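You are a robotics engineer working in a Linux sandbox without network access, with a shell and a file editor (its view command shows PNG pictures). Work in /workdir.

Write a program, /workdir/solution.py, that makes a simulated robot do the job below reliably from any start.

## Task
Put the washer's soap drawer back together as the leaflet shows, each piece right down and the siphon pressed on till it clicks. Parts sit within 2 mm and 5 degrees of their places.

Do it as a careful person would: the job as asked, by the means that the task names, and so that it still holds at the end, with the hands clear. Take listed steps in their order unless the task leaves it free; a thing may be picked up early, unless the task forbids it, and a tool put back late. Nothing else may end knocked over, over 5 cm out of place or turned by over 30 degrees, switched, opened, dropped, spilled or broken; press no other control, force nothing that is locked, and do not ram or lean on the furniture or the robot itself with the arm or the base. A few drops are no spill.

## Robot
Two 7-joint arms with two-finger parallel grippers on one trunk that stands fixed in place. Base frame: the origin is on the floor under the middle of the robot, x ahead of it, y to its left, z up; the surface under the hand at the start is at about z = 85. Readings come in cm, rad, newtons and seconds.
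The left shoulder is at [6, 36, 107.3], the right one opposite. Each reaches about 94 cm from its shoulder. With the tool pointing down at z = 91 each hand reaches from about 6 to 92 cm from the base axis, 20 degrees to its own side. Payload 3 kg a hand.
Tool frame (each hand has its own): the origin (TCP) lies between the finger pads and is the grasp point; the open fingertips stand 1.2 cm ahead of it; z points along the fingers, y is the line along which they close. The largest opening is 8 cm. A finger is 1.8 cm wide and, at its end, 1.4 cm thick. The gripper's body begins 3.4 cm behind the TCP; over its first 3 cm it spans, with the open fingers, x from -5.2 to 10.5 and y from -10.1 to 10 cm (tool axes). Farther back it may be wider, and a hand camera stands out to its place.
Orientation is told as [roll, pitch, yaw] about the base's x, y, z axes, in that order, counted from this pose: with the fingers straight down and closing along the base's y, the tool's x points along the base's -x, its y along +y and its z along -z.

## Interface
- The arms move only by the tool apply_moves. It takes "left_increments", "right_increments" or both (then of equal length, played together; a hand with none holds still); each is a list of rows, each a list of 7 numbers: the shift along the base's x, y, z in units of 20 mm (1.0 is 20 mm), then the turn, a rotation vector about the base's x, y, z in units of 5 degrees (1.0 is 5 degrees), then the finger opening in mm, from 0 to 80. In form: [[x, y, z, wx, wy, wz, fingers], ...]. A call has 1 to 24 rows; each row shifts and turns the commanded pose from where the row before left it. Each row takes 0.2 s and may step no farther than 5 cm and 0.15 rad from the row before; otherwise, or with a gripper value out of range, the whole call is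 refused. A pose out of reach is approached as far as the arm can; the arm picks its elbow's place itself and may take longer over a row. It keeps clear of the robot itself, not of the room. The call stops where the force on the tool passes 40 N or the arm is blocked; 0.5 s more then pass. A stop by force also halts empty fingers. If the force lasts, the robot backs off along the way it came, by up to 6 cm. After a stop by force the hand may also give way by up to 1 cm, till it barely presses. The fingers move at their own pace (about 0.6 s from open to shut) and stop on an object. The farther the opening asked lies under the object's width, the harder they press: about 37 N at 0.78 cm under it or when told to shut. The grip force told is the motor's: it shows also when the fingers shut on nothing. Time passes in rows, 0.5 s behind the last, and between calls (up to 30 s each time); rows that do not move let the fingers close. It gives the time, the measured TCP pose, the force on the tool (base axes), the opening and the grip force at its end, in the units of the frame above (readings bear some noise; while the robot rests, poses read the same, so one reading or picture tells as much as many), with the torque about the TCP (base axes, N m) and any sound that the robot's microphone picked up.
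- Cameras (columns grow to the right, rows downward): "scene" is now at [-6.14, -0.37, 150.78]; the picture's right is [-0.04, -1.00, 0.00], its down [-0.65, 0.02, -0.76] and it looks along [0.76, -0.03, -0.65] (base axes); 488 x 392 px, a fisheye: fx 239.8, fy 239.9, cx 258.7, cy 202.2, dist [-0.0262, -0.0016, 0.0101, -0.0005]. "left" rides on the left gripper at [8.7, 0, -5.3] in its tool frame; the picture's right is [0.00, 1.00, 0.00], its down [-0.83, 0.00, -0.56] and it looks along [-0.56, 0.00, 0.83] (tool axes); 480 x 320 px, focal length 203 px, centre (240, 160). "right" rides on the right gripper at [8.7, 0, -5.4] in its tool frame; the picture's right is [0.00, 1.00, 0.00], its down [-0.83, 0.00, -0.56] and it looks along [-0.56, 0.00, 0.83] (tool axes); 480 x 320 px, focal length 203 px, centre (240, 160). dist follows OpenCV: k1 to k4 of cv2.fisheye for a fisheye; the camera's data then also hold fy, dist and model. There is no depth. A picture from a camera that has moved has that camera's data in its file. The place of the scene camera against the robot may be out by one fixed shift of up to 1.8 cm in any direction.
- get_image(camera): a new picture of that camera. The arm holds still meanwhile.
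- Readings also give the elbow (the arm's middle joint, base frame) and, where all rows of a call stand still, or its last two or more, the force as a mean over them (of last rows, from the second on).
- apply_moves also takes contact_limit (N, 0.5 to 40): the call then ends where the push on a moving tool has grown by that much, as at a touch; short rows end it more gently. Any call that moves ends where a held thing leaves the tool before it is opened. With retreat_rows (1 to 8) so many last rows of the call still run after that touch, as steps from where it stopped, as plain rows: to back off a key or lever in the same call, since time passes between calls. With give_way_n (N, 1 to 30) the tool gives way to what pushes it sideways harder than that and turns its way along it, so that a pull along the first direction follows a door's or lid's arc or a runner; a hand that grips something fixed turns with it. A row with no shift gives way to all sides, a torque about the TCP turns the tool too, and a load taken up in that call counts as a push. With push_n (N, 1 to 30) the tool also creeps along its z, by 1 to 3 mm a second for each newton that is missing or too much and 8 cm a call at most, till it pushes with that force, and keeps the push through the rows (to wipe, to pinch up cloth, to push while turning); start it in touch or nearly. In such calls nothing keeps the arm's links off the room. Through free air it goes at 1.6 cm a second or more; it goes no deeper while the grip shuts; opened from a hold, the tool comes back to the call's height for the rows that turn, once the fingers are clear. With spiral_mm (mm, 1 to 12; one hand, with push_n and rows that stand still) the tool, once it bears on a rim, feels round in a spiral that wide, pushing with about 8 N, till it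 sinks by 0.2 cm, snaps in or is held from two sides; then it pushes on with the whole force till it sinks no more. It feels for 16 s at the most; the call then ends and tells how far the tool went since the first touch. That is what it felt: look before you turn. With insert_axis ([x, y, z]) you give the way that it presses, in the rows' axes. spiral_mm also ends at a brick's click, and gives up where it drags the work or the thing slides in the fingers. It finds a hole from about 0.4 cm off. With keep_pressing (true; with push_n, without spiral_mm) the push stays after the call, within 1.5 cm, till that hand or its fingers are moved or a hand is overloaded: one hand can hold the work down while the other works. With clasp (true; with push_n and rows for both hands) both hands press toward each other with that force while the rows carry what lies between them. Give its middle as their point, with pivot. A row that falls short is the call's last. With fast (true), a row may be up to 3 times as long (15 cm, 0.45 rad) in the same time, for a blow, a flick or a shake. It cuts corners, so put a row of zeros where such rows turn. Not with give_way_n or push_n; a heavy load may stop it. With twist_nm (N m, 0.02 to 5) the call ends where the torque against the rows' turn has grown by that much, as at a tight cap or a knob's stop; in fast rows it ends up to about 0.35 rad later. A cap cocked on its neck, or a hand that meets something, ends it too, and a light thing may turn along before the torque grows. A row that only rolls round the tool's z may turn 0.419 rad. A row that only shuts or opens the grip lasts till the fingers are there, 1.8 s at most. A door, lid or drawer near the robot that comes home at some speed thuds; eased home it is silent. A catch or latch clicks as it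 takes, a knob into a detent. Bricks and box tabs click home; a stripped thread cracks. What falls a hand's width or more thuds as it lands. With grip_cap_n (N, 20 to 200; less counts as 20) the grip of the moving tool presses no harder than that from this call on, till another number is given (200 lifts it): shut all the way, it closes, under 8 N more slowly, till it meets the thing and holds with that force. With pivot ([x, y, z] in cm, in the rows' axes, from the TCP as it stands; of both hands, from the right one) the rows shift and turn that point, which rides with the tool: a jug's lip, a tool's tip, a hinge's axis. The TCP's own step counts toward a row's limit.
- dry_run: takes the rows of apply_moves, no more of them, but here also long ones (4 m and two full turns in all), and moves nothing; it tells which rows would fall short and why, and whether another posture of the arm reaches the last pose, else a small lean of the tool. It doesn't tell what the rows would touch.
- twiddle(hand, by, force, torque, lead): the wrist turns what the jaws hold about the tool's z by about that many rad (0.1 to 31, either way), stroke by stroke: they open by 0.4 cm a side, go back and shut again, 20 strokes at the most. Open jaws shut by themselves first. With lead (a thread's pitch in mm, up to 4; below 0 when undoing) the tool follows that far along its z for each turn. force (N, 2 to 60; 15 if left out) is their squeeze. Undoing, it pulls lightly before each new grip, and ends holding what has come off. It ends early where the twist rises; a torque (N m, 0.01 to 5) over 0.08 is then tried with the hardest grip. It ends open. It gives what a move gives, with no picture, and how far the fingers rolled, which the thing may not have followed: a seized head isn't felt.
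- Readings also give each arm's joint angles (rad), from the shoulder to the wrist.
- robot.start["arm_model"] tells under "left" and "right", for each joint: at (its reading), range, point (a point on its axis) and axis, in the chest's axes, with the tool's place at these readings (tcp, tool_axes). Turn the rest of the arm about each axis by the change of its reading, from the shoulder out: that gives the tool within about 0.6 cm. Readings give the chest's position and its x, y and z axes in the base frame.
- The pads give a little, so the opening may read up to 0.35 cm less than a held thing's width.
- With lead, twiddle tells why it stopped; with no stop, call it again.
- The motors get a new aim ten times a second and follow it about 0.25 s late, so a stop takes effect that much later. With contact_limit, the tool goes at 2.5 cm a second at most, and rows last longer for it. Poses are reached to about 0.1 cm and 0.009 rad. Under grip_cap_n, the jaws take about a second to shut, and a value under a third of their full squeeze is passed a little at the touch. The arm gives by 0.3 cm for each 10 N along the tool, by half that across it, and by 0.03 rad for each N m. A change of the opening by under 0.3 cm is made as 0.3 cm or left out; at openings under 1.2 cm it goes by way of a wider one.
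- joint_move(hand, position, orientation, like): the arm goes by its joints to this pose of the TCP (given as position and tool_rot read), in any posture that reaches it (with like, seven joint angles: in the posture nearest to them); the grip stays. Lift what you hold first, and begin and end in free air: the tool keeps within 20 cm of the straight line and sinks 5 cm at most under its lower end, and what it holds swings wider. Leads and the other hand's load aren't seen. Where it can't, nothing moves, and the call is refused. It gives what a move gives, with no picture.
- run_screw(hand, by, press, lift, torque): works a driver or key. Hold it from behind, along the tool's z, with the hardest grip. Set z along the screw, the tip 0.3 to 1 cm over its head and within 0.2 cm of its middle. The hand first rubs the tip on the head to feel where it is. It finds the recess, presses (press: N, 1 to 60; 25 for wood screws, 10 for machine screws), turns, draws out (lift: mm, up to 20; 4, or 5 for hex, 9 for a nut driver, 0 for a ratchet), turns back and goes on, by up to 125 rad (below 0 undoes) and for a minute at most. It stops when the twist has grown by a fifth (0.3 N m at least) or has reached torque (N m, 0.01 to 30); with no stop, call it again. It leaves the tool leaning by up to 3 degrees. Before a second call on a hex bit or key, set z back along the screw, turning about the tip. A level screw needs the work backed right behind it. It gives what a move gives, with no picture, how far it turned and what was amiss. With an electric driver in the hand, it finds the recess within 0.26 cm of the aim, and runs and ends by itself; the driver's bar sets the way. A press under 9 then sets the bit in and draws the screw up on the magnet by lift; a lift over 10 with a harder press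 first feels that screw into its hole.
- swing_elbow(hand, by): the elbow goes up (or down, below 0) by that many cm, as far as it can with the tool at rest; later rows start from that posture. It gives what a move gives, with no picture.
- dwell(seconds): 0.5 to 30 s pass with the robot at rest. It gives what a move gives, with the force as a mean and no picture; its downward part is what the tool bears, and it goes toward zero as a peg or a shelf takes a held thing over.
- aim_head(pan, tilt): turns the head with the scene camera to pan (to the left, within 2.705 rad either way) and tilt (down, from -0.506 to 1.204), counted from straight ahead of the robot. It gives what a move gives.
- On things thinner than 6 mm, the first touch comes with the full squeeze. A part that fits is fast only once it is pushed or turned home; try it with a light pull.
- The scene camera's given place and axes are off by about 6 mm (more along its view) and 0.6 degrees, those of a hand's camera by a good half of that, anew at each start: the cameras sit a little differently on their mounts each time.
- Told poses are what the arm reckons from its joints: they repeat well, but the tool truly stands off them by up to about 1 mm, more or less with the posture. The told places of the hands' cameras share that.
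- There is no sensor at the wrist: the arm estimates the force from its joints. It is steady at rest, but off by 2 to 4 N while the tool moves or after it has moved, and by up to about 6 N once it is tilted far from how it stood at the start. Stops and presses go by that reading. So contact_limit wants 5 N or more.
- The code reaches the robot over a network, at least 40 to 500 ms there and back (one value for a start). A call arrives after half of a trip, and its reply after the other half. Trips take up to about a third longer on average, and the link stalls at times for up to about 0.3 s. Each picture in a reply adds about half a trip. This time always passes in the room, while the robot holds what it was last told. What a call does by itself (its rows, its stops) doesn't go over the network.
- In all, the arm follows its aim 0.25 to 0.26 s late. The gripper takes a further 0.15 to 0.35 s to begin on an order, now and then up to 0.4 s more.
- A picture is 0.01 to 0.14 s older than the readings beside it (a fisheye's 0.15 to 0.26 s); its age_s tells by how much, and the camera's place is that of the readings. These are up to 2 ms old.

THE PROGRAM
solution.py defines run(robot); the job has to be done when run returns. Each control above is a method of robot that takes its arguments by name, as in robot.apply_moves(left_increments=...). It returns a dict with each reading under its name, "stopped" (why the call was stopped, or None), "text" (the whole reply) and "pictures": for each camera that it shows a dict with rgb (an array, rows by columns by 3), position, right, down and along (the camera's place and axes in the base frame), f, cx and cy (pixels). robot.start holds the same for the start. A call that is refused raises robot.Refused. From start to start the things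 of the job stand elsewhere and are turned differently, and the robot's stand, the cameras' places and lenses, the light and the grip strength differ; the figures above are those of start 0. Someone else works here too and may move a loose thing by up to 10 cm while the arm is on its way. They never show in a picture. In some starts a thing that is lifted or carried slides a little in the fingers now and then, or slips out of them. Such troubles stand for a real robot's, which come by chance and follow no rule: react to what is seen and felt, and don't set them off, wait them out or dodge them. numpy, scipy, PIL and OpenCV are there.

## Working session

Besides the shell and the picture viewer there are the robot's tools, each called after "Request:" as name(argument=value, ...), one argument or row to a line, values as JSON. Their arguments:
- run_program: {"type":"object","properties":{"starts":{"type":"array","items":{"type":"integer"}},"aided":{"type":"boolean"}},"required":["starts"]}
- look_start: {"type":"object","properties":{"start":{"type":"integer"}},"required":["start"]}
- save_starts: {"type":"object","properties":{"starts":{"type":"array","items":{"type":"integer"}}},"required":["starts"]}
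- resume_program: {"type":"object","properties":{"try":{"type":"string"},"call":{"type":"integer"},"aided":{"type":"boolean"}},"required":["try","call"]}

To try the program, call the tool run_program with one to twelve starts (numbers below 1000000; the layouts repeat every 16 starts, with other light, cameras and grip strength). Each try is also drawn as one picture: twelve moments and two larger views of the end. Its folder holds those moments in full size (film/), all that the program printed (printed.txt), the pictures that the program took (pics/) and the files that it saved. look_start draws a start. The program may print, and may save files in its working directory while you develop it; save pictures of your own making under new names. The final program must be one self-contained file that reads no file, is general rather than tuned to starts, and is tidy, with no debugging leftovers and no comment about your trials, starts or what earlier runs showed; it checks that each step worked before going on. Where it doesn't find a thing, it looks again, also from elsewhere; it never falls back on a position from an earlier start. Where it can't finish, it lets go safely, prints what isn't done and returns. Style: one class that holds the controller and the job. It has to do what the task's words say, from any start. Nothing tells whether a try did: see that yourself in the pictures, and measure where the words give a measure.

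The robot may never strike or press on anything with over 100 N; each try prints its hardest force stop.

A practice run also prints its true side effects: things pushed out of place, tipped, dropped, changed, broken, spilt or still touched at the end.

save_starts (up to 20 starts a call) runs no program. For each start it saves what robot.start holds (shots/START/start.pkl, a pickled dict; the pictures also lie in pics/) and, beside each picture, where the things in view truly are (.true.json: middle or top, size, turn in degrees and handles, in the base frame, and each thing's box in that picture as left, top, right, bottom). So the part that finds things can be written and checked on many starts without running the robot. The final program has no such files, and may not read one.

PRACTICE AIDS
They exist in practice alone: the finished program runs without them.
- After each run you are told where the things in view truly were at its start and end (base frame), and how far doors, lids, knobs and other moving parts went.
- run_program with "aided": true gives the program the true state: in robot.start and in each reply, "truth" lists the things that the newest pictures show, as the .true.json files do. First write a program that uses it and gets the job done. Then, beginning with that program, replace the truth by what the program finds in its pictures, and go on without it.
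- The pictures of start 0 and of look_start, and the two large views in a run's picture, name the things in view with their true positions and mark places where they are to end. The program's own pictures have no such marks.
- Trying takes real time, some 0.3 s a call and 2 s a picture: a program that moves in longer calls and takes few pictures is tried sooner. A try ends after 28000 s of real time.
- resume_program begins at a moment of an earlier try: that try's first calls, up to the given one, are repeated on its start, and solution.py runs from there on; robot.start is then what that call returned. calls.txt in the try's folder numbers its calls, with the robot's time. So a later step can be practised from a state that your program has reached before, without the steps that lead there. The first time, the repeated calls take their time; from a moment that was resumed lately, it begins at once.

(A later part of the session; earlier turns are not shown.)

Request:
run_program(
  starts=[110,112,600010,777772,901232,73202],
  aided=true,
)

```text
start 110: the program ran to its end; ended at 597 s after 316 calls; force stops 0; side effects: none; picture: runs/022_start110/film.png
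truly, at the start (base frame, cm): liquid gate middle [65.3, 11.5, 89.4], turned -90.0 degrees; drawer divider middle [73.8, 11.5, 89.4], turned -90.0 degrees; softener cover middle [62.9, -24.4, 87.3], turned -111.0 degrees; drawer front middle [63.7, 18.2, 89.6], turned 115.0 degrees; softener siphon middle [79.3, -26.2, 87.0], turned 3.0 degrees; laundry brush middle [66.0, 33.0, 87.1], turned -80.0 degrees; laundry soap bar middle [66.0, 50.0, 86.7], turned -75.0 degrees; leaflet middle [86.7, 10.0, 99.7], turned -90.0 degrees
truly, at the end (base frame, cm): liquid gate middle [68.2, -8.7, 89.8], turned -89.0 degrees; drawer divider middle [73.5, -5.2, 89.8], turned -89.0 degrees; softener cover middle [73.6, -10.4, 91.7], turned -90.0 degrees; drawer front middle [70.5, 5.3, 89.8], turned -90.0 degrees; softener siphon middle [73.5, -12.4, 90.1], turned 167.0 degrees; laundry brush middle [66.0, 33.0, 87.1], turned -80.0 degrees; button blank middle [66.0, -53.0, 85.9], turned -90.0 degrees; laundry soap bar middle [66.0, 50.0, 86.7], turned -75.0 degrees; button blank middle [66.0, -57.0, 85.9], turned -90.0 degrees; button tray middle [68.0, -57.0, 86.2], turned -90.0 degrees; button blank middle [66.0, -61.0, 85.9], turned -90.0 degrees; belt buckle middle [70.5, -54.0, 85.7], turned -90.0 degrees; belt buckle middle [70.5, -60.0, 85.7], turned -90.0 degrees; ink pad middle [66.5, -73.0, 85.8], turned -90.0 degrees; plastic jug middle [68.0, 65.9, 91.3], turned 90.0 degrees
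truly, parts that move: button press lever turns from 0 (shut) to 45 (open) degrees: -0 at the start, -0 to -0 on the way, -0 at the end; press ram slides from 0 (shut) to 52 (open) mm: -0 at the start, -0 to -0 on the way, -0 at the end; ultrasonic timer turns from 0 (shut) to 270 (open) degrees: 0 at the start, 0 to 0 on the way, 0 at the end; sealer arm turns from -28 (shut) to 0 (open) degrees: -28 at the start, -28 to -28 on the way, -28 at the end; printer switch turns from 0 (shut) to 50 (open) degrees: -0 at the start, -0 to -0 on the way, -0 at the end
[316] The drawer is back together.
[316] cpu 56 calls 316 pictures 48

start 112: the program ran to its end; ended at 1721 s after 907 calls; force stops 0; side effects: none; picture: runs/022_start112/film.png
truly, at the start (base frame, cm): liquid gate middle [50.3, 11.5, 89.4], turned -90.0 degrees; drawer divider middle [58.8, 11.5, 89.4], turned -90.0 degrees; softener cover middle [66.2, -31.9, 86.8], turned 20.0 degrees; drawer front middle [49.9, 19.7, 89.6], turned 135.0 degrees; softener siphon middle [53.3, -25.0, 87.0], turned 168.0 degrees; leaflet middle [71.7, 10.0, 99.7], turned -90.0 degrees; laundry brush middle [51.0, 33.0, 87.1], turned -80.0 degrees; soap drawer shell middle [55.5, -5.2, 88.6], turned -90.0 degrees; button press lever middle [79.3, -20.1, 114.2], turned to -0.0 degrees (shut 0.0, open 45.0); drawer kit board middle [55.5, -4.0, 86.2], turned -90.0 degrees; printer switch middle [81.3, 43.0, 96.5], turned to -0.0 degrees (shut 0.0, open 50.0); press ram middle [80.0, -17.0, 99.8], slid to -0.0 (shut 0.0, open 5.2); button blank middle [51.0, -53.0, 85.9], turned -90.0 degrees; ultrasonic timer middle [75.7, -41.5, 89.6], turned to 0.0 degrees (shut 0.0, open 270.0); belt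 buckle middle [55.5, -54.0, 85.7], turned -90.0 degrees; laundry soap bar middle [51.0, 50.0, 86.7], turned -75.0 degrees
truly, at the end (base frame, cm): liquid gate middle [29.9, 4.6, 88.7], turned -90.0 degrees; softener cover middle [66.2, -31.9, 86.8], turned 21.0 degrees; drawer front middle [49.9, 19.7, 89.6], turned 135.0 degrees; softener siphon middle [53.3, -25.0, 87.0], turned 168.0 degrees; laundry brush middle [51.0, 33.0, 87.1], turned -80.0 degrees; button blank middle [51.0, -53.0, 85.9], turned -90.0 degrees; laundry soap bar middle [51.0, 50.0, 86.7], turned -75.0 degrees; button blank middle [51.0, -57.0, 85.9], turned -90.0 degrees; button tray middle [53.0, -57.0, 86.2], turned -90.0 degrees; button blank middle [51.0, -61.0, 85.9], turned -90.0 degrees; belt buckle middle [55.5, -54.0, 85.7], turned -90.0 degrees; belt buckle middle [55.5, -60.0, 85.7], turned -90.0 degrees; soap drawer shell middle [32.2, 8.1, 87.5], turned -90.0 degrees; ink pad middle [51.5, -73.0, 85.8], turned -90.0 degrees; ultrasonic timer middle [75.7, -41.5, 89.6], turned to 0.0 degrees (shut 0.0, open 270.0); paid stamp middle [51.0, -83.0, 88.9], turned -90.0 degrees
truly, parts that move: button press lever turns from 0 (shut) to 45 (open) degrees: -0 at the start, -0 to -0 on the way, -0 at the end; printer switch turns from 0 (shut) to 50 (open) degrees: -0 at the start, -0 to -0 on the way, -0 at the end; press ram slides from 0 (shut) to 52 (open) mm: -0 at the start, -0 to -0 on the way, -0 at the end; ultrasonic timer turns from 0 (shut) to 270 (open) degrees: 0 at the start, 0 to 0 on the way, 0 at the end; laundry scale tare button slides from 0 (shut) to 2 (open) mm: -0 at the start, -0 to -0 on the way, -0 at the end; sealer arm turns from -28 (shut) to 0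 (open) degrees: -28 at the start, -28 to -28 on the way, -28 at the end
[113] Setback: the divider has slipped out of the fingers.
[166] Setback: the drawer's shell was not where it had been.
[220] Setback: the drawer's shell is not in sight.
[349] Setback: there is no way to take the divider.
[905] Giving up: no way was found to fit the divider.
[907] Not done: divider, siphon, cover, front.
[907] cpu 137 calls 907 pictures 228

start 600010: the program ran to its end; ended at 670 s after 338 calls; force stops 0; side effects: none; picture: runs/022_start600010/film.png
truly, at the start (base frame, cm): liquid gate middle [60.3, 21.5, 89.4], turned -90.0 degrees; drawer divider middle [68.8, 21.5, 89.4], turned -90.0 degrees; softener cover middle [57.0, -16.8, 87.3], turned -136.0 degrees; drawer front middle [62.6, 26.1, 89.6], turned 78.0 degrees; softener siphon middle [67.6, -16.4, 87.0], turned -171.0 degrees; laundry brush middle [61.0, 43.0, 87.1], turned -80.0 degrees; leaflet middle [81.7, 20.0, 99.7], turned -90.0 degrees; laundry soap bar middle [61.0, 60.0, 86.7], turned -75.0 degrees; print key middle [91.0, 47.0, 95.7], slid to -0.0 (shut 0.0, open 0.3); soap drawer shell middle [65.5, 4.8, 88.6], turned -90.0 degrees; drawer kit board middle [65.5, 6.0, 86.2], turned -90.0 degrees; printer switch middle [91.3, 53.0, 96.5], turned to -0.0 degrees (shut 0.0, open 50.0); button press lever middle [89.3, -10.1, 114.2], turned to -0.0 degrees (shut 0.0, open 45.0); laundry scale tare button middle [78.7, 64.6, 88.1], slid to -0.0 (shut 0.0, open 0.2)
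truly, at the end (base frame, cm): liquid gate middle [63.3, 1.2, 89.8], turned -89.0 degrees; drawer divider middle [68.6, 4.7, 89.8], turned -89.0 degrees; softener cover middle [68.7, -0.4, 91.7], turned -89.0 degrees; drawer front middle [65.5, 15.2, 89.8], turned -90.0 degrees; softener siphon middle [68.6, -2.5, 90.1], turned -144.0 degrees; laundry brush middle [61.0, 43.0, 87.1], turned -80.0 degrees; button blank middle [61.0, -43.0, 85.9], turned -90.0 degrees; laundry soap bar middle [61.0, 60.0, 86.7], turned -75.0 degrees; button blank middle [61.0, -47.0, 85.9], turned -90.0 degrees; button tray middle [63.0, -47.0, 86.2], turned -90.0 degrees; button blank middle [61.0, -51.0, 85.9], turned -90.0 degrees; belt buckle middle [65.5, -44.0, 85.7], turned -90.0 degrees; belt buckle middle [65.5, -50.0, 85.7], turned -90.0 degrees; ink pad middle [61.5, -63.0, 85.8], turned -90.0 degrees; plastic jug middle [63.0, 75.9, 91.3], turned 90.0 degrees; ultrasonic timer middle [85.7, -31.5, 89.6], turned to 0.0 degrees (shut 0.0, open 270.0)
truly, parts that move: print key slides from 0 (shut) to 3 (open) mm: -0 at the start, -0 to -0 on the way, -0 at the end; printer switch turns from 0 (shut) to 50 (open) degrees: -0 at the start, -0 to -0 on the way, -0 at the end; button press lever turns from 0 (shut) to 45 (open) degrees: -0 at the start, -0 to -0 on the way, -0 at the end; laundry scale tare button slides from 0 (shut) to 2 (open) mm: -0 at the start, -0 to -0 on the way, -0 at the end; press ram slides from 0 (shut) to 52 (open) mm: -0 at the start, -0 to -0 on the way, -0 at the end; ultrasonic timer turns from 0 (shut) to 270 (open) degrees: 0 at the start, 0 to 0 on the way, 0 at the end; sealer arm turns from -28 (shut) to 0 (open) degrees: -28 at the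 start, -28 to -28 on the way, -28 at the end
[338] The drawer is back together.
[338] cpu 67 calls 338 pictures 51

start 777772: the program ran to its end; ended at 910 s after 459 calls; force stops 0; side effects: none; picture: runs/022_start777772/film.png
truly, at the start (base frame, cm): liquid gate middle [60.3, 11.5, 89.4], turned -90.0 degrees; drawer divider middle [68.8, 11.5, 89.4], turned -90.0 degrees; softener cover middle [62.2, -30.1, 87.3], turned 41.0 degrees; drawer front middle [65.4, 8.4, 89.6], turned -94.0 degrees; softener siphon middle [71.5, -18.6, 87.0], turned -130.0 degrees; button press lever middle [89.3, -20.1, 114.2], turned to -0.0 degrees (shut 0.0, open 45.0); soap drawer shell middle [65.5, -5.2, 88.6], turned -90.0 degrees; press ram middle [90.0, -17.0, 99.8], slid to -0.0 (shut 0.0, open 5.2); drawer kit board middle [65.5, -4.0, 86.2], turned -90.0 degrees; leaflet middle [81.7, 10.0, 99.7], turned -90.0 degrees; laundry brush middle [61.0, 33.0, 87.1], turned -80.0 degrees; ultrasonic timer middle [85.7, -41.5, 89.6], turned to 0.0 degrees (shut 0.0, open 270.0); button blank middle [61.0, -53.0, 85.9], turned -90.0 degrees; belt buckle middle [65.5, -54.0, 85.7], turned -90.0 degrees; button blank middle [61.0, -57.0, 85.9], turned -90.0 degrees; button tray middle [63.0, -57.0, 86.2], turned -90.0 degrees
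truly, at the end (base frame, cm): liquid gate middle [63.1, -8.7, 89.8], turned 90.0 degrees; drawer divider middle [68.5, -5.1, 89.8], turned -90.0 degrees; softener cover middle [68.4, -10.4, 91.7], turned -90.0 degrees; drawer front middle [65.4, 5.3, 89.8], turned -90.0 degrees; softener siphon middle [68.5, -12.4, 90.1], turned -12.0 degrees; laundry brush middle [61.0, 33.0, 87.1], turned -80.0 degrees; button blank middle [61.0, -53.0, 85.9], turned -90.0 degrees; laundry soap bar middle [61.0, 50.0, 86.7], turned -75.0 degrees; button blank middle [61.0, -57.0, 85.9], turned -90.0 degrees; button tray middle [63.0, -57.0, 86.2], turned -90.0 degrees; button blank middle [61.0, -61.0, 85.9], turned -90.0 degrees; belt buckle middle [65.5, -54.0, 85.7], turned -90.0 degrees; belt buckle middle [65.5, -60.0, 85.7], turned -90.0 degrees; ink pad middle [61.5, -73.0, 85.8], turned -90.0 degrees; plastic jug middle [63.0, 65.9, 91.3], turned 90.0 degrees; ultrasonic timer middle [85.7, -41.5, 89.6], turned to 0.0 degrees (shut 0.0, open 270.0)
truly, parts that move: button press lever turns from 0 (shut) to 45 (open) degrees: -0 at the start, -0 to -0 on the way, -0 at the end; press ram slides from 0 (shut) to 52 (open) mm: -0 at the start, -0 to -0 on the way, -0 at the end; ultrasonic timer turns from 0 (shut) to 270 (open) degrees: 0 at the start, 0 to 0 on the way, 0 at the end; laundry scale tare button slides from 0 (shut) to 2 (open) mm: -0 at the start, -0 to -0 on the way, -0 at the end; printer switch turns from 0 (shut) to 50 (open) degrees: -0 at the start, -0 to -0 on the way, -0 at the end; till key 2 slides from 0 (shut) to 3 (open) mm: -0 at the start, -0 to -0 on the way, -0 at the end; sealer arm turns from -28 (shut) to 0 (open) degrees: -28 at the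 start, -28 to -28 on the way, -28 at the end
[370] Setback: the cover has not gone home.
[459] The drawer is back together.
[459] cpu 74 calls 459 pictures 65

start 901232: the program ran to its end; ended at 858 s after 477 calls; force stops 0; side effects: none; picture: runs/022_start901232/film.png
truly, at the start (base frame, cm): liquid gate middle [50.3, 11.5, 89.4], turned -90.0 degrees; drawer divider middle [58.8, 11.5, 89.4], turned -90.0 degrees; softener cover middle [66.2, -31.9, 86.8], turned 20.0 degrees; drawer front middle [49.9, 19.7, 89.6], turned 135.0 degrees; softener siphon middle [53.3, -25.0, 87.0], turned 168.0 degrees; button press lever middle [79.3, -20.1, 114.2], turned to -0.0 degrees (shut 0.0, open 45.0); sealer arm middle [80.4, 12.4, 102.1], turned to -28.0 degrees (shut -28.0, open 0.0); leaflet middle [71.7, 10.0, 99.7], turned -90.0 degrees; press ram middle [80.0, -17.0, 99.8], slid to -0.0 (shut 0.0, open 5.2); ultrasonic timer middle [75.7, -41.5, 89.6], turned to 0.0 degrees (shut 0.0, open 270.0); laundry brush middle [51.0, 33.0, 87.1], turned -80.0 degrees; printer switch middle [81.3, 43.0, 96.5], turned to -0.0 degrees (shut 0.0, open 50.0); soap drawer shell middle [55.5, -5.2, 88.6], turned -90.0 degrees; till key 1 middle [82.2, -53.8, 98.7], slid to -0.0 (shut 0.0, open 0.3); till key 4 middle [84.8, -53.8, 98.7], slid to -0.0 (shut 0.0, open 0.3); till key 2 middle [82.2, -56.4, 98.7], slid to -0.0 (shut 0.0, open 0.3)
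truly, at the end (base frame, cm): liquid gate middle [53.3, -9.1, 89.8], turned -90.0 degrees; drawer divider middle [58.7, -5.6, 89.8], turned -90.0 degrees; softener cover middle [58.6, -10.7, 91.7], turned -90.0 degrees; drawer front middle [55.7, 4.9, 89.8], turned -90.0 degrees; softener siphon middle [58.6, -12.8, 90.1], turned 175.0 degrees; laundry brush middle [51.0, 33.0, 87.1], turned -80.0 degrees; button blank middle [51.0, -53.0, 85.9], turned -90.0 degrees; laundry soap bar middle [51.0, 50.0, 86.7], turned -75.0 degrees; button blank middle [51.0, -57.0, 85.9], turned -90.0 degrees; button tray middle [53.0, -57.0, 86.2], turned -90.0 degrees; button blank middle [51.0, -61.0, 85.9], turned -90.0 degrees; belt buckle middle [55.5, -54.0, 85.7], turned -90.0 degrees; belt buckle middle [55.5, -60.0, 85.7], turned -90.0 degrees; ink pad middle [51.5, -73.0, 85.8], turned -90.0 degrees; plastic jug middle [53.0, 65.9, 91.3], turned 90.0 degrees; ultrasonic timer middle [75.7, -41.5, 89.6], turned to 0.0 degrees (shut 0.0, open 270.0)
truly, parts that move: button press lever turns from 0 (shut) to 45 (open) degrees: -0 at the start, -0 to -0 on the way, -0 at the end; sealer arm turns from -28 (shut) to 0 (open) degrees: -28 at the start, -28 to -28 on the way, -28 at the end; press ram slides from 0 (shut) to 52 (open) mm: -0 at the start, -0 to -0 on the way, -0 at the end; ultrasonic timer turns from 0 (shut) to 270 (open) degrees: 0 at the start, 0 to 0 on the way, 0 at the end; printer switch turns from 0 (shut) to 50 (open) degrees: -0 at the start, -0 to -0 on the way, -0 at the end; till key 1 slides from 0 (shut) to 3 (open) mm: -0 at the start, -0 to -0 on the way, -0 at the end; till key 4 slides from 0 (shut) to 3 (open) mm: -0 at the start, -0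 to -0 on the way, -0 at the end; till key 2 slides from 0 (shut) to 3 (open) mm: -0 at the start, -0 to -0 on the way, -0 at the end
[153] Setback: the siphon has slipped out of the fingers.
[315] Setback: the cover has not gone home.
[319] Setback: the cover has slipped out of the fingers.
[411] Setback: the front has slipped out of the fingers.
[477] The drawer is back together.
[477] cpu 100 calls 477 pictures 69

start 73202: the program ran to its end; ended at 550 s after 314 calls; force stops 0; side effects: none; picture: runs/022_start73202/film.png
truly, at the start (base frame, cm): liquid gate middle [65.3, 21.5, 89.4], turned -90.0 degrees; drawer divider middle [73.8, 21.5, 89.4], turned -90.0 degrees; softener cover middle [64.1, -22.9, 87.2], turned -51.0 degrees; drawer front middle [72.5, 28.9, 89.6], turned -56.0 degrees; softener siphon middle [78.9, -4.5, 87.0], turned 86.0 degrees; laundry brush middle [66.0, 43.0, 87.1], turned -80.0 degrees; button press lever middle [94.3, -10.1, 114.2], turned to -0.0 degrees (shut 0.0, open 45.0); soap drawer shell middle [70.5, 4.8, 88.6], turned -90.0 degrees; laundry soap bar middle [66.0, 60.0, 86.7], turned -75.0 degrees; press ram middle [95.0, -7.0, 99.8], slid to -0.0 (shut 0.0, open 5.2); drawer kit board middle [70.5, 6.0, 86.2], turned -90.0 degrees; leaflet middle [86.7, 20.0, 99.7], turned -90.0 degrees
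truly, at the end (base frame, cm): liquid gate middle [68.1, 1.3, 89.8], turned -90.0 degrees; drawer divider middle [73.4, 4.8, 89.8], turned -90.0 degrees; softener cover middle [73.4, -0.3, 91.7], turned -90.0 degrees; drawer front middle [70.4, 15.3, 89.8], turned -90.0 degrees; softener siphon middle [73.4, -2.4, 90.1], turned -174.0 degrees; laundry brush middle [66.0, 43.0, 87.1], turned -80.0 degrees; button blank middle [66.0, -43.0, 85.9], turned -90.0 degrees; laundry soap bar middle [66.0, 60.0, 86.7], turned -75.0 degrees; button blank middle [66.0, -47.0, 85.9], turned -90.0 degrees; button tray middle [68.0, -47.0, 86.2], turned -90.0 degrees; button blank middle [66.0, -51.0, 85.9], turned -90.0 degrees; belt buckle middle [70.5, -44.0, 85.7], turned -90.0 degrees; belt buckle middle [70.5, -50.0, 85.7], turned -90.0 degrees; ink pad middle [66.5, -63.0, 85.8], turned -90.0 degrees; plastic jug middle [68.0, 75.9, 91.3], turned 90.0 degrees
truly, parts that move: button press lever turns from 0 (shut) to 45 (open) degrees: -0 at the start, -0 to -0 on the way, -0 at the end; press ram slides from 0 (shut) to 52 (open) mm: -0 at the start, -0 to -0 on the way, -0 at the end; laundry scale tare button slides from 0 (shut) to 2 (open) mm: -0 at the start, -0 to -0 on the way, -0 at the end; sealer arm turns from -28 (shut) to 0 (open) degrees: -28 at the start, -28 to -28 on the way, -28 at the end; ultrasonic timer turns from 0 (shut) to 270 (open) degrees: 0 at the start, 0 to 0 on the way, 0 at the end; printer switch turns from 0 (shut) to 50 (open) degrees: -0 at the start, -0 to -0 on the way, -0 at the end
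[314] The drawer is back together.
[314] cpu 54 calls 314 pictures 47
```

```bash
cd /workdir && ls && ls runs 2>/dev/null | tail -5
```

```text
base.py
build.sh
cal0.pkl
cal0.py
clean.py
dv.sh
e1.py
e2.py
e3.py
e4.py
e5.py
e6.py
ed.py
ev.sh
good_020.py
layouts.py
lg.py
meas.py
mont.py
p.py
pics
res.py
rp.py
runs
shape.py
shots
solution.py
src
src_v012
src_v015
src_v016
src_v017a
src_v019
src_v020
start0
t1.py
t10.py
t11.py
t12.py
t13.py
t14.py
t15.py
t2.py
t3.py
t4.py
t5.py
t6.py
t7.py
t8.py
t9.py
t_board.py
t_col.py
t_col2.py
t_div.py
t_drop.py
t_dv.py
t_env.py
t_fall.py
t_ins.py
t_mat.py
t_nook.py
t_plan.py
t_push.py
t_search.py
t_seat.py
t_sl.py
t_survey.py
t_why.py
truth_table.py
v
022_start112
022_start600010
022_start73202
022_start777772
022_start901232
```

```bash
cd /workdir && cat dv.sh ev.sh rp.py res.py ed.py
```

```text
#!/bin/bash
# dv.sh RUN START [from] [to]  : compact dev log
f=$(printf "/workdir/runs/%03d_start%d/dev.txt" $1 $2)
awk -v a=${3:-0} -v b=${4:-99999} '{ if (match($0,/#[0-9]+/)) n=substr($0,RSTART+1,RLENGTH-1)+0; if (n>=a && n<=b) print }' $f | sed -E -e 's/stopped in row ([0-9]*) \([a-z]* hand\): the force on the tool changed.*/TOUCH r\1/' -e 's/ age 0//' -e 's/ +/ /g; s/\[ /[/g; s/ \]/]/g' -e '/ fit |hold change|^ shell/s/\[[-0-9. ]*\] yaw/yaw/' -e 's/yaw /y/g; s/tilt /t/g; s/\| err/e/; s/hold change/hold/' | uniq | cut -c1-150
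#!/bin/bash
# ev.sh RUN [starts...] : events only
r=$(printf "%03d" $1); shift
for d in ${@:-$(ls -d /workdir/runs/${r}_start* | sed 's/.*start//' | sort -n)}; do
  echo "== $d: $(grep -h 'PICK\|HANDOVER\|INSERT\|ASIDE\|SEARCH\|SLIDE\|UNTWIST\|CHAOS\|Setback\|Giving\|Not done\|together\|Error' /workdir/runs/${r}_start$d/dev.txt | sed -E -e 's/^#([0-9]+) t=[0-9]+ (PICK|INSERT|SLIDE) (...)[a-z]* (.).*/\1\2-\3-\4/' -e 's/^#([0-9]+) t=[0-9]+ CHAOS drop (...)[a-z]* at/\1DROP-\2/' -e 's/^#([0-9]+) t=[0-9]+ ([A-Z]+).*/\1\2/' -e 's/Setback: (the )?(.*)\./(\2)/' -e 's/PICK-/P/; s/INSERT-/I/; s/HANDOVER/HO/; s/The drawer is back together./DONE/; s/has slipped out of the fingers/slip/' | tr '\n' ' ' | sed 's/  */ /g' | cut -c1-${W:-700})"
done
"""offline access to a run: job,views = at(run, [call numbers]); job state is that of the LAST view"""
import pickle,cv2,numpy as np,glob,importlib
import clean as S
from clean import *
np.set_printoptions(precision=2,suppress=True,linewidth=200)
NAMES = {"liquid gate": "gate", "drawer divider": "divider", "softener siphon": "siphon", "softener cover": "cover","drawer front": "front", "soap drawer shell": "shell", "drawer kit board": "mat"}
CENTRE = {"gate": (0, 0, 3.3), "divider": (0, 0, 3.3), "siphon": (0, 0, 3.4), "cover": (0, 0, 1.25),"front": (0, -0.35, 3.5), "shell": (0, 0, 2.5), "mat": (0, 0, 0.15)}
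_c={}
def rdir(run): return '/workdir/runs/%03d_start%d'%run
def data(run):
    d=rdir(run)
    if d not in _c: _c[d]=(pickle.load(open(d+'/log.pkl','rb')),pickle.load(open(d+'/snaps.pkl','rb')))
    return _c[d]
def pics(run): return [(n,pickle.loads(b)[0]) for n,b in data(run)[1].items()]
def picfile(run,n):
    fs=sorted(glob.glob(rdir(run)+'/pics/*.png'),key=lambda f:int(f.split('/')[-1].split('_')[0]))
    fs=[f for f in fs if not f.split('/')[-1].startswith('000')]
    ks=list(data(run)[1]); return fs[len(fs)-len(ks)+ks.index(n)]
class R:
    Refused=ValueError
    def get_image(s,camera): return {'pictures':{camera:s.p}}
def at(run,ns,state_from=None):
    log,snaps=data(run); views=[]
    j=DrawerJob.__new__(DrawerJob); j.robot=R()
    last=pickle.loads(snaps[state_from or ns[-1]])
    for n in ns:
        cam,state,rd,truth=pickle.loads(snaps[n])
        j.site=None; vars(j).update(last[1]); j.state=rd; j.failed=Counter(j.failed)
        j.robot.p=dict(log[n][2]['pictures'][cam],rgb=cv2.imread(picfile(run,n))[...,::-1])
        v=j.take_view(cam); v.n=n; v.truth=truth; views.append(v)
    j.truth=truth
    return j,views
def overlay(j,v,poses=None,sc=3,crop=None,reach=3,flip=True):
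    im=cv2.resize(np.ascontiguousarray(v.picture['rgb'][...,::-1]),None,fx=sc,fy=sc,interpolation=cv2.INTER_CUBIC)
    allq=[]
    for name,pose in (poses if poses is not None else j.places).items():
        pts=j.outline(v,name,pose)[0]
        if not len(pts): continue
        q=j.project(v,pts)[0]; allq.append(q)
        t=j.trace(v,name,pose,reach)
        for p in t.pixels: cv2.circle(im,tuple(np.int32((p+.5)*sc*16-8)),24,(0,255,0),-1,cv2.LINE_AA,4)
        for p in q: cv2.circle(im,tuple(np.int32((p+.5)*sc*16-8)),20,(0,0,255),-1,cv2.LINE_AA,4)
    if crop and allq:
        q=np.vstack(allq); a=np.maximum((q.min(0)-crop)*sc,0).astype(int); b=((q.max(0)+crop)*sc).astype(int); im=im[a[1]:b[1],a[0]:b[0]]
    if flip and v.camera!='scene': im=np.ascontiguousarray(im[::-1,::-1])
    cv2.putText(im,f'{v.n}{v.camera[0]}',(4,14),0,.5,(0,255,255),1)
    return im
def sheet(ims,cols=2,out='/workdir/v/a.png',maxw=1500):
    H=max(i.shape[0] for i in ims);W=max(i.shape[1] for i in ims)
    ims=[cv2.copyMakeBorder(i,0,H-i.shape[0],0,W-i.shape[1],0) for i in ims]
    while len(ims)%cols: ims.append(np.zeros_like(ims[0]))
    im=np.vstack([np.hstack(ims[i:i+cols]) for i in range(0,len(ims),cols)])
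    if im.shape[1]>maxw: im=cv2.resize(im,None,fx=maxw/im.shape[1],fy=maxw/im.shape[1],interpolation=cv2.INTER_AREA)
    cv2.imwrite(out,im)
def err(j,name,pose,truth=None):
    t=(truth or j.truth).get(name); c=carry(pose,CENTRE[name])
    return f"{name} {c} yaw {heading(-pose[:3,1]):.1f} tilt {np.degrees(np.arccos(np.clip(pose[2,2],-1,1))):.1f}"+(f" err {c-t['centre']} ({t['yaw']},{t['tilt']})" if t else '')
"""python3 res.py RUN START CALL [chaos]: dev build that resumes at the picture taken at CALL"""
import sys,os,pickle,base64
r,s,n=map(int,sys.argv[1:4]); d='runs/%03d_start%d'%(r,s)
os.system('./build.sh dev '+(sys.argv[4] if len(sys.argv)>4 else '0'))
snaps=pickle.load(open(d+'/snaps.pkl','rb')); log=pickle.load(open(d+'/log.pkl','rb'))
assert n in snaps,[k for k in snaps if abs(k-n)<20]
open('solution.py','a').write('RESUME = %r\n'%base64.b64encode(pickle.dumps((log[0][2],pickle.loads(snaps[n]),n))))
def sub(f,a,b,n=1):
    s=open(f).read()
    assert s.count(a)>=1,(f,a)
    assert n==0 or s.count(a)==n,(f,a,s.count(a))
    open(f,'w').write(s.replace(a,b))
def between(f,a,b,new):
    s=open(f).read(); i=s.index(a); j=s.index(b,i)
    open(f,'w').write(s[:i]+new+s[j:])
C='src/c_move.py'; D='src/d_job.py'; B='src/b_see.py'; A='src/a_geo.py'; V='src/dev.py'
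```

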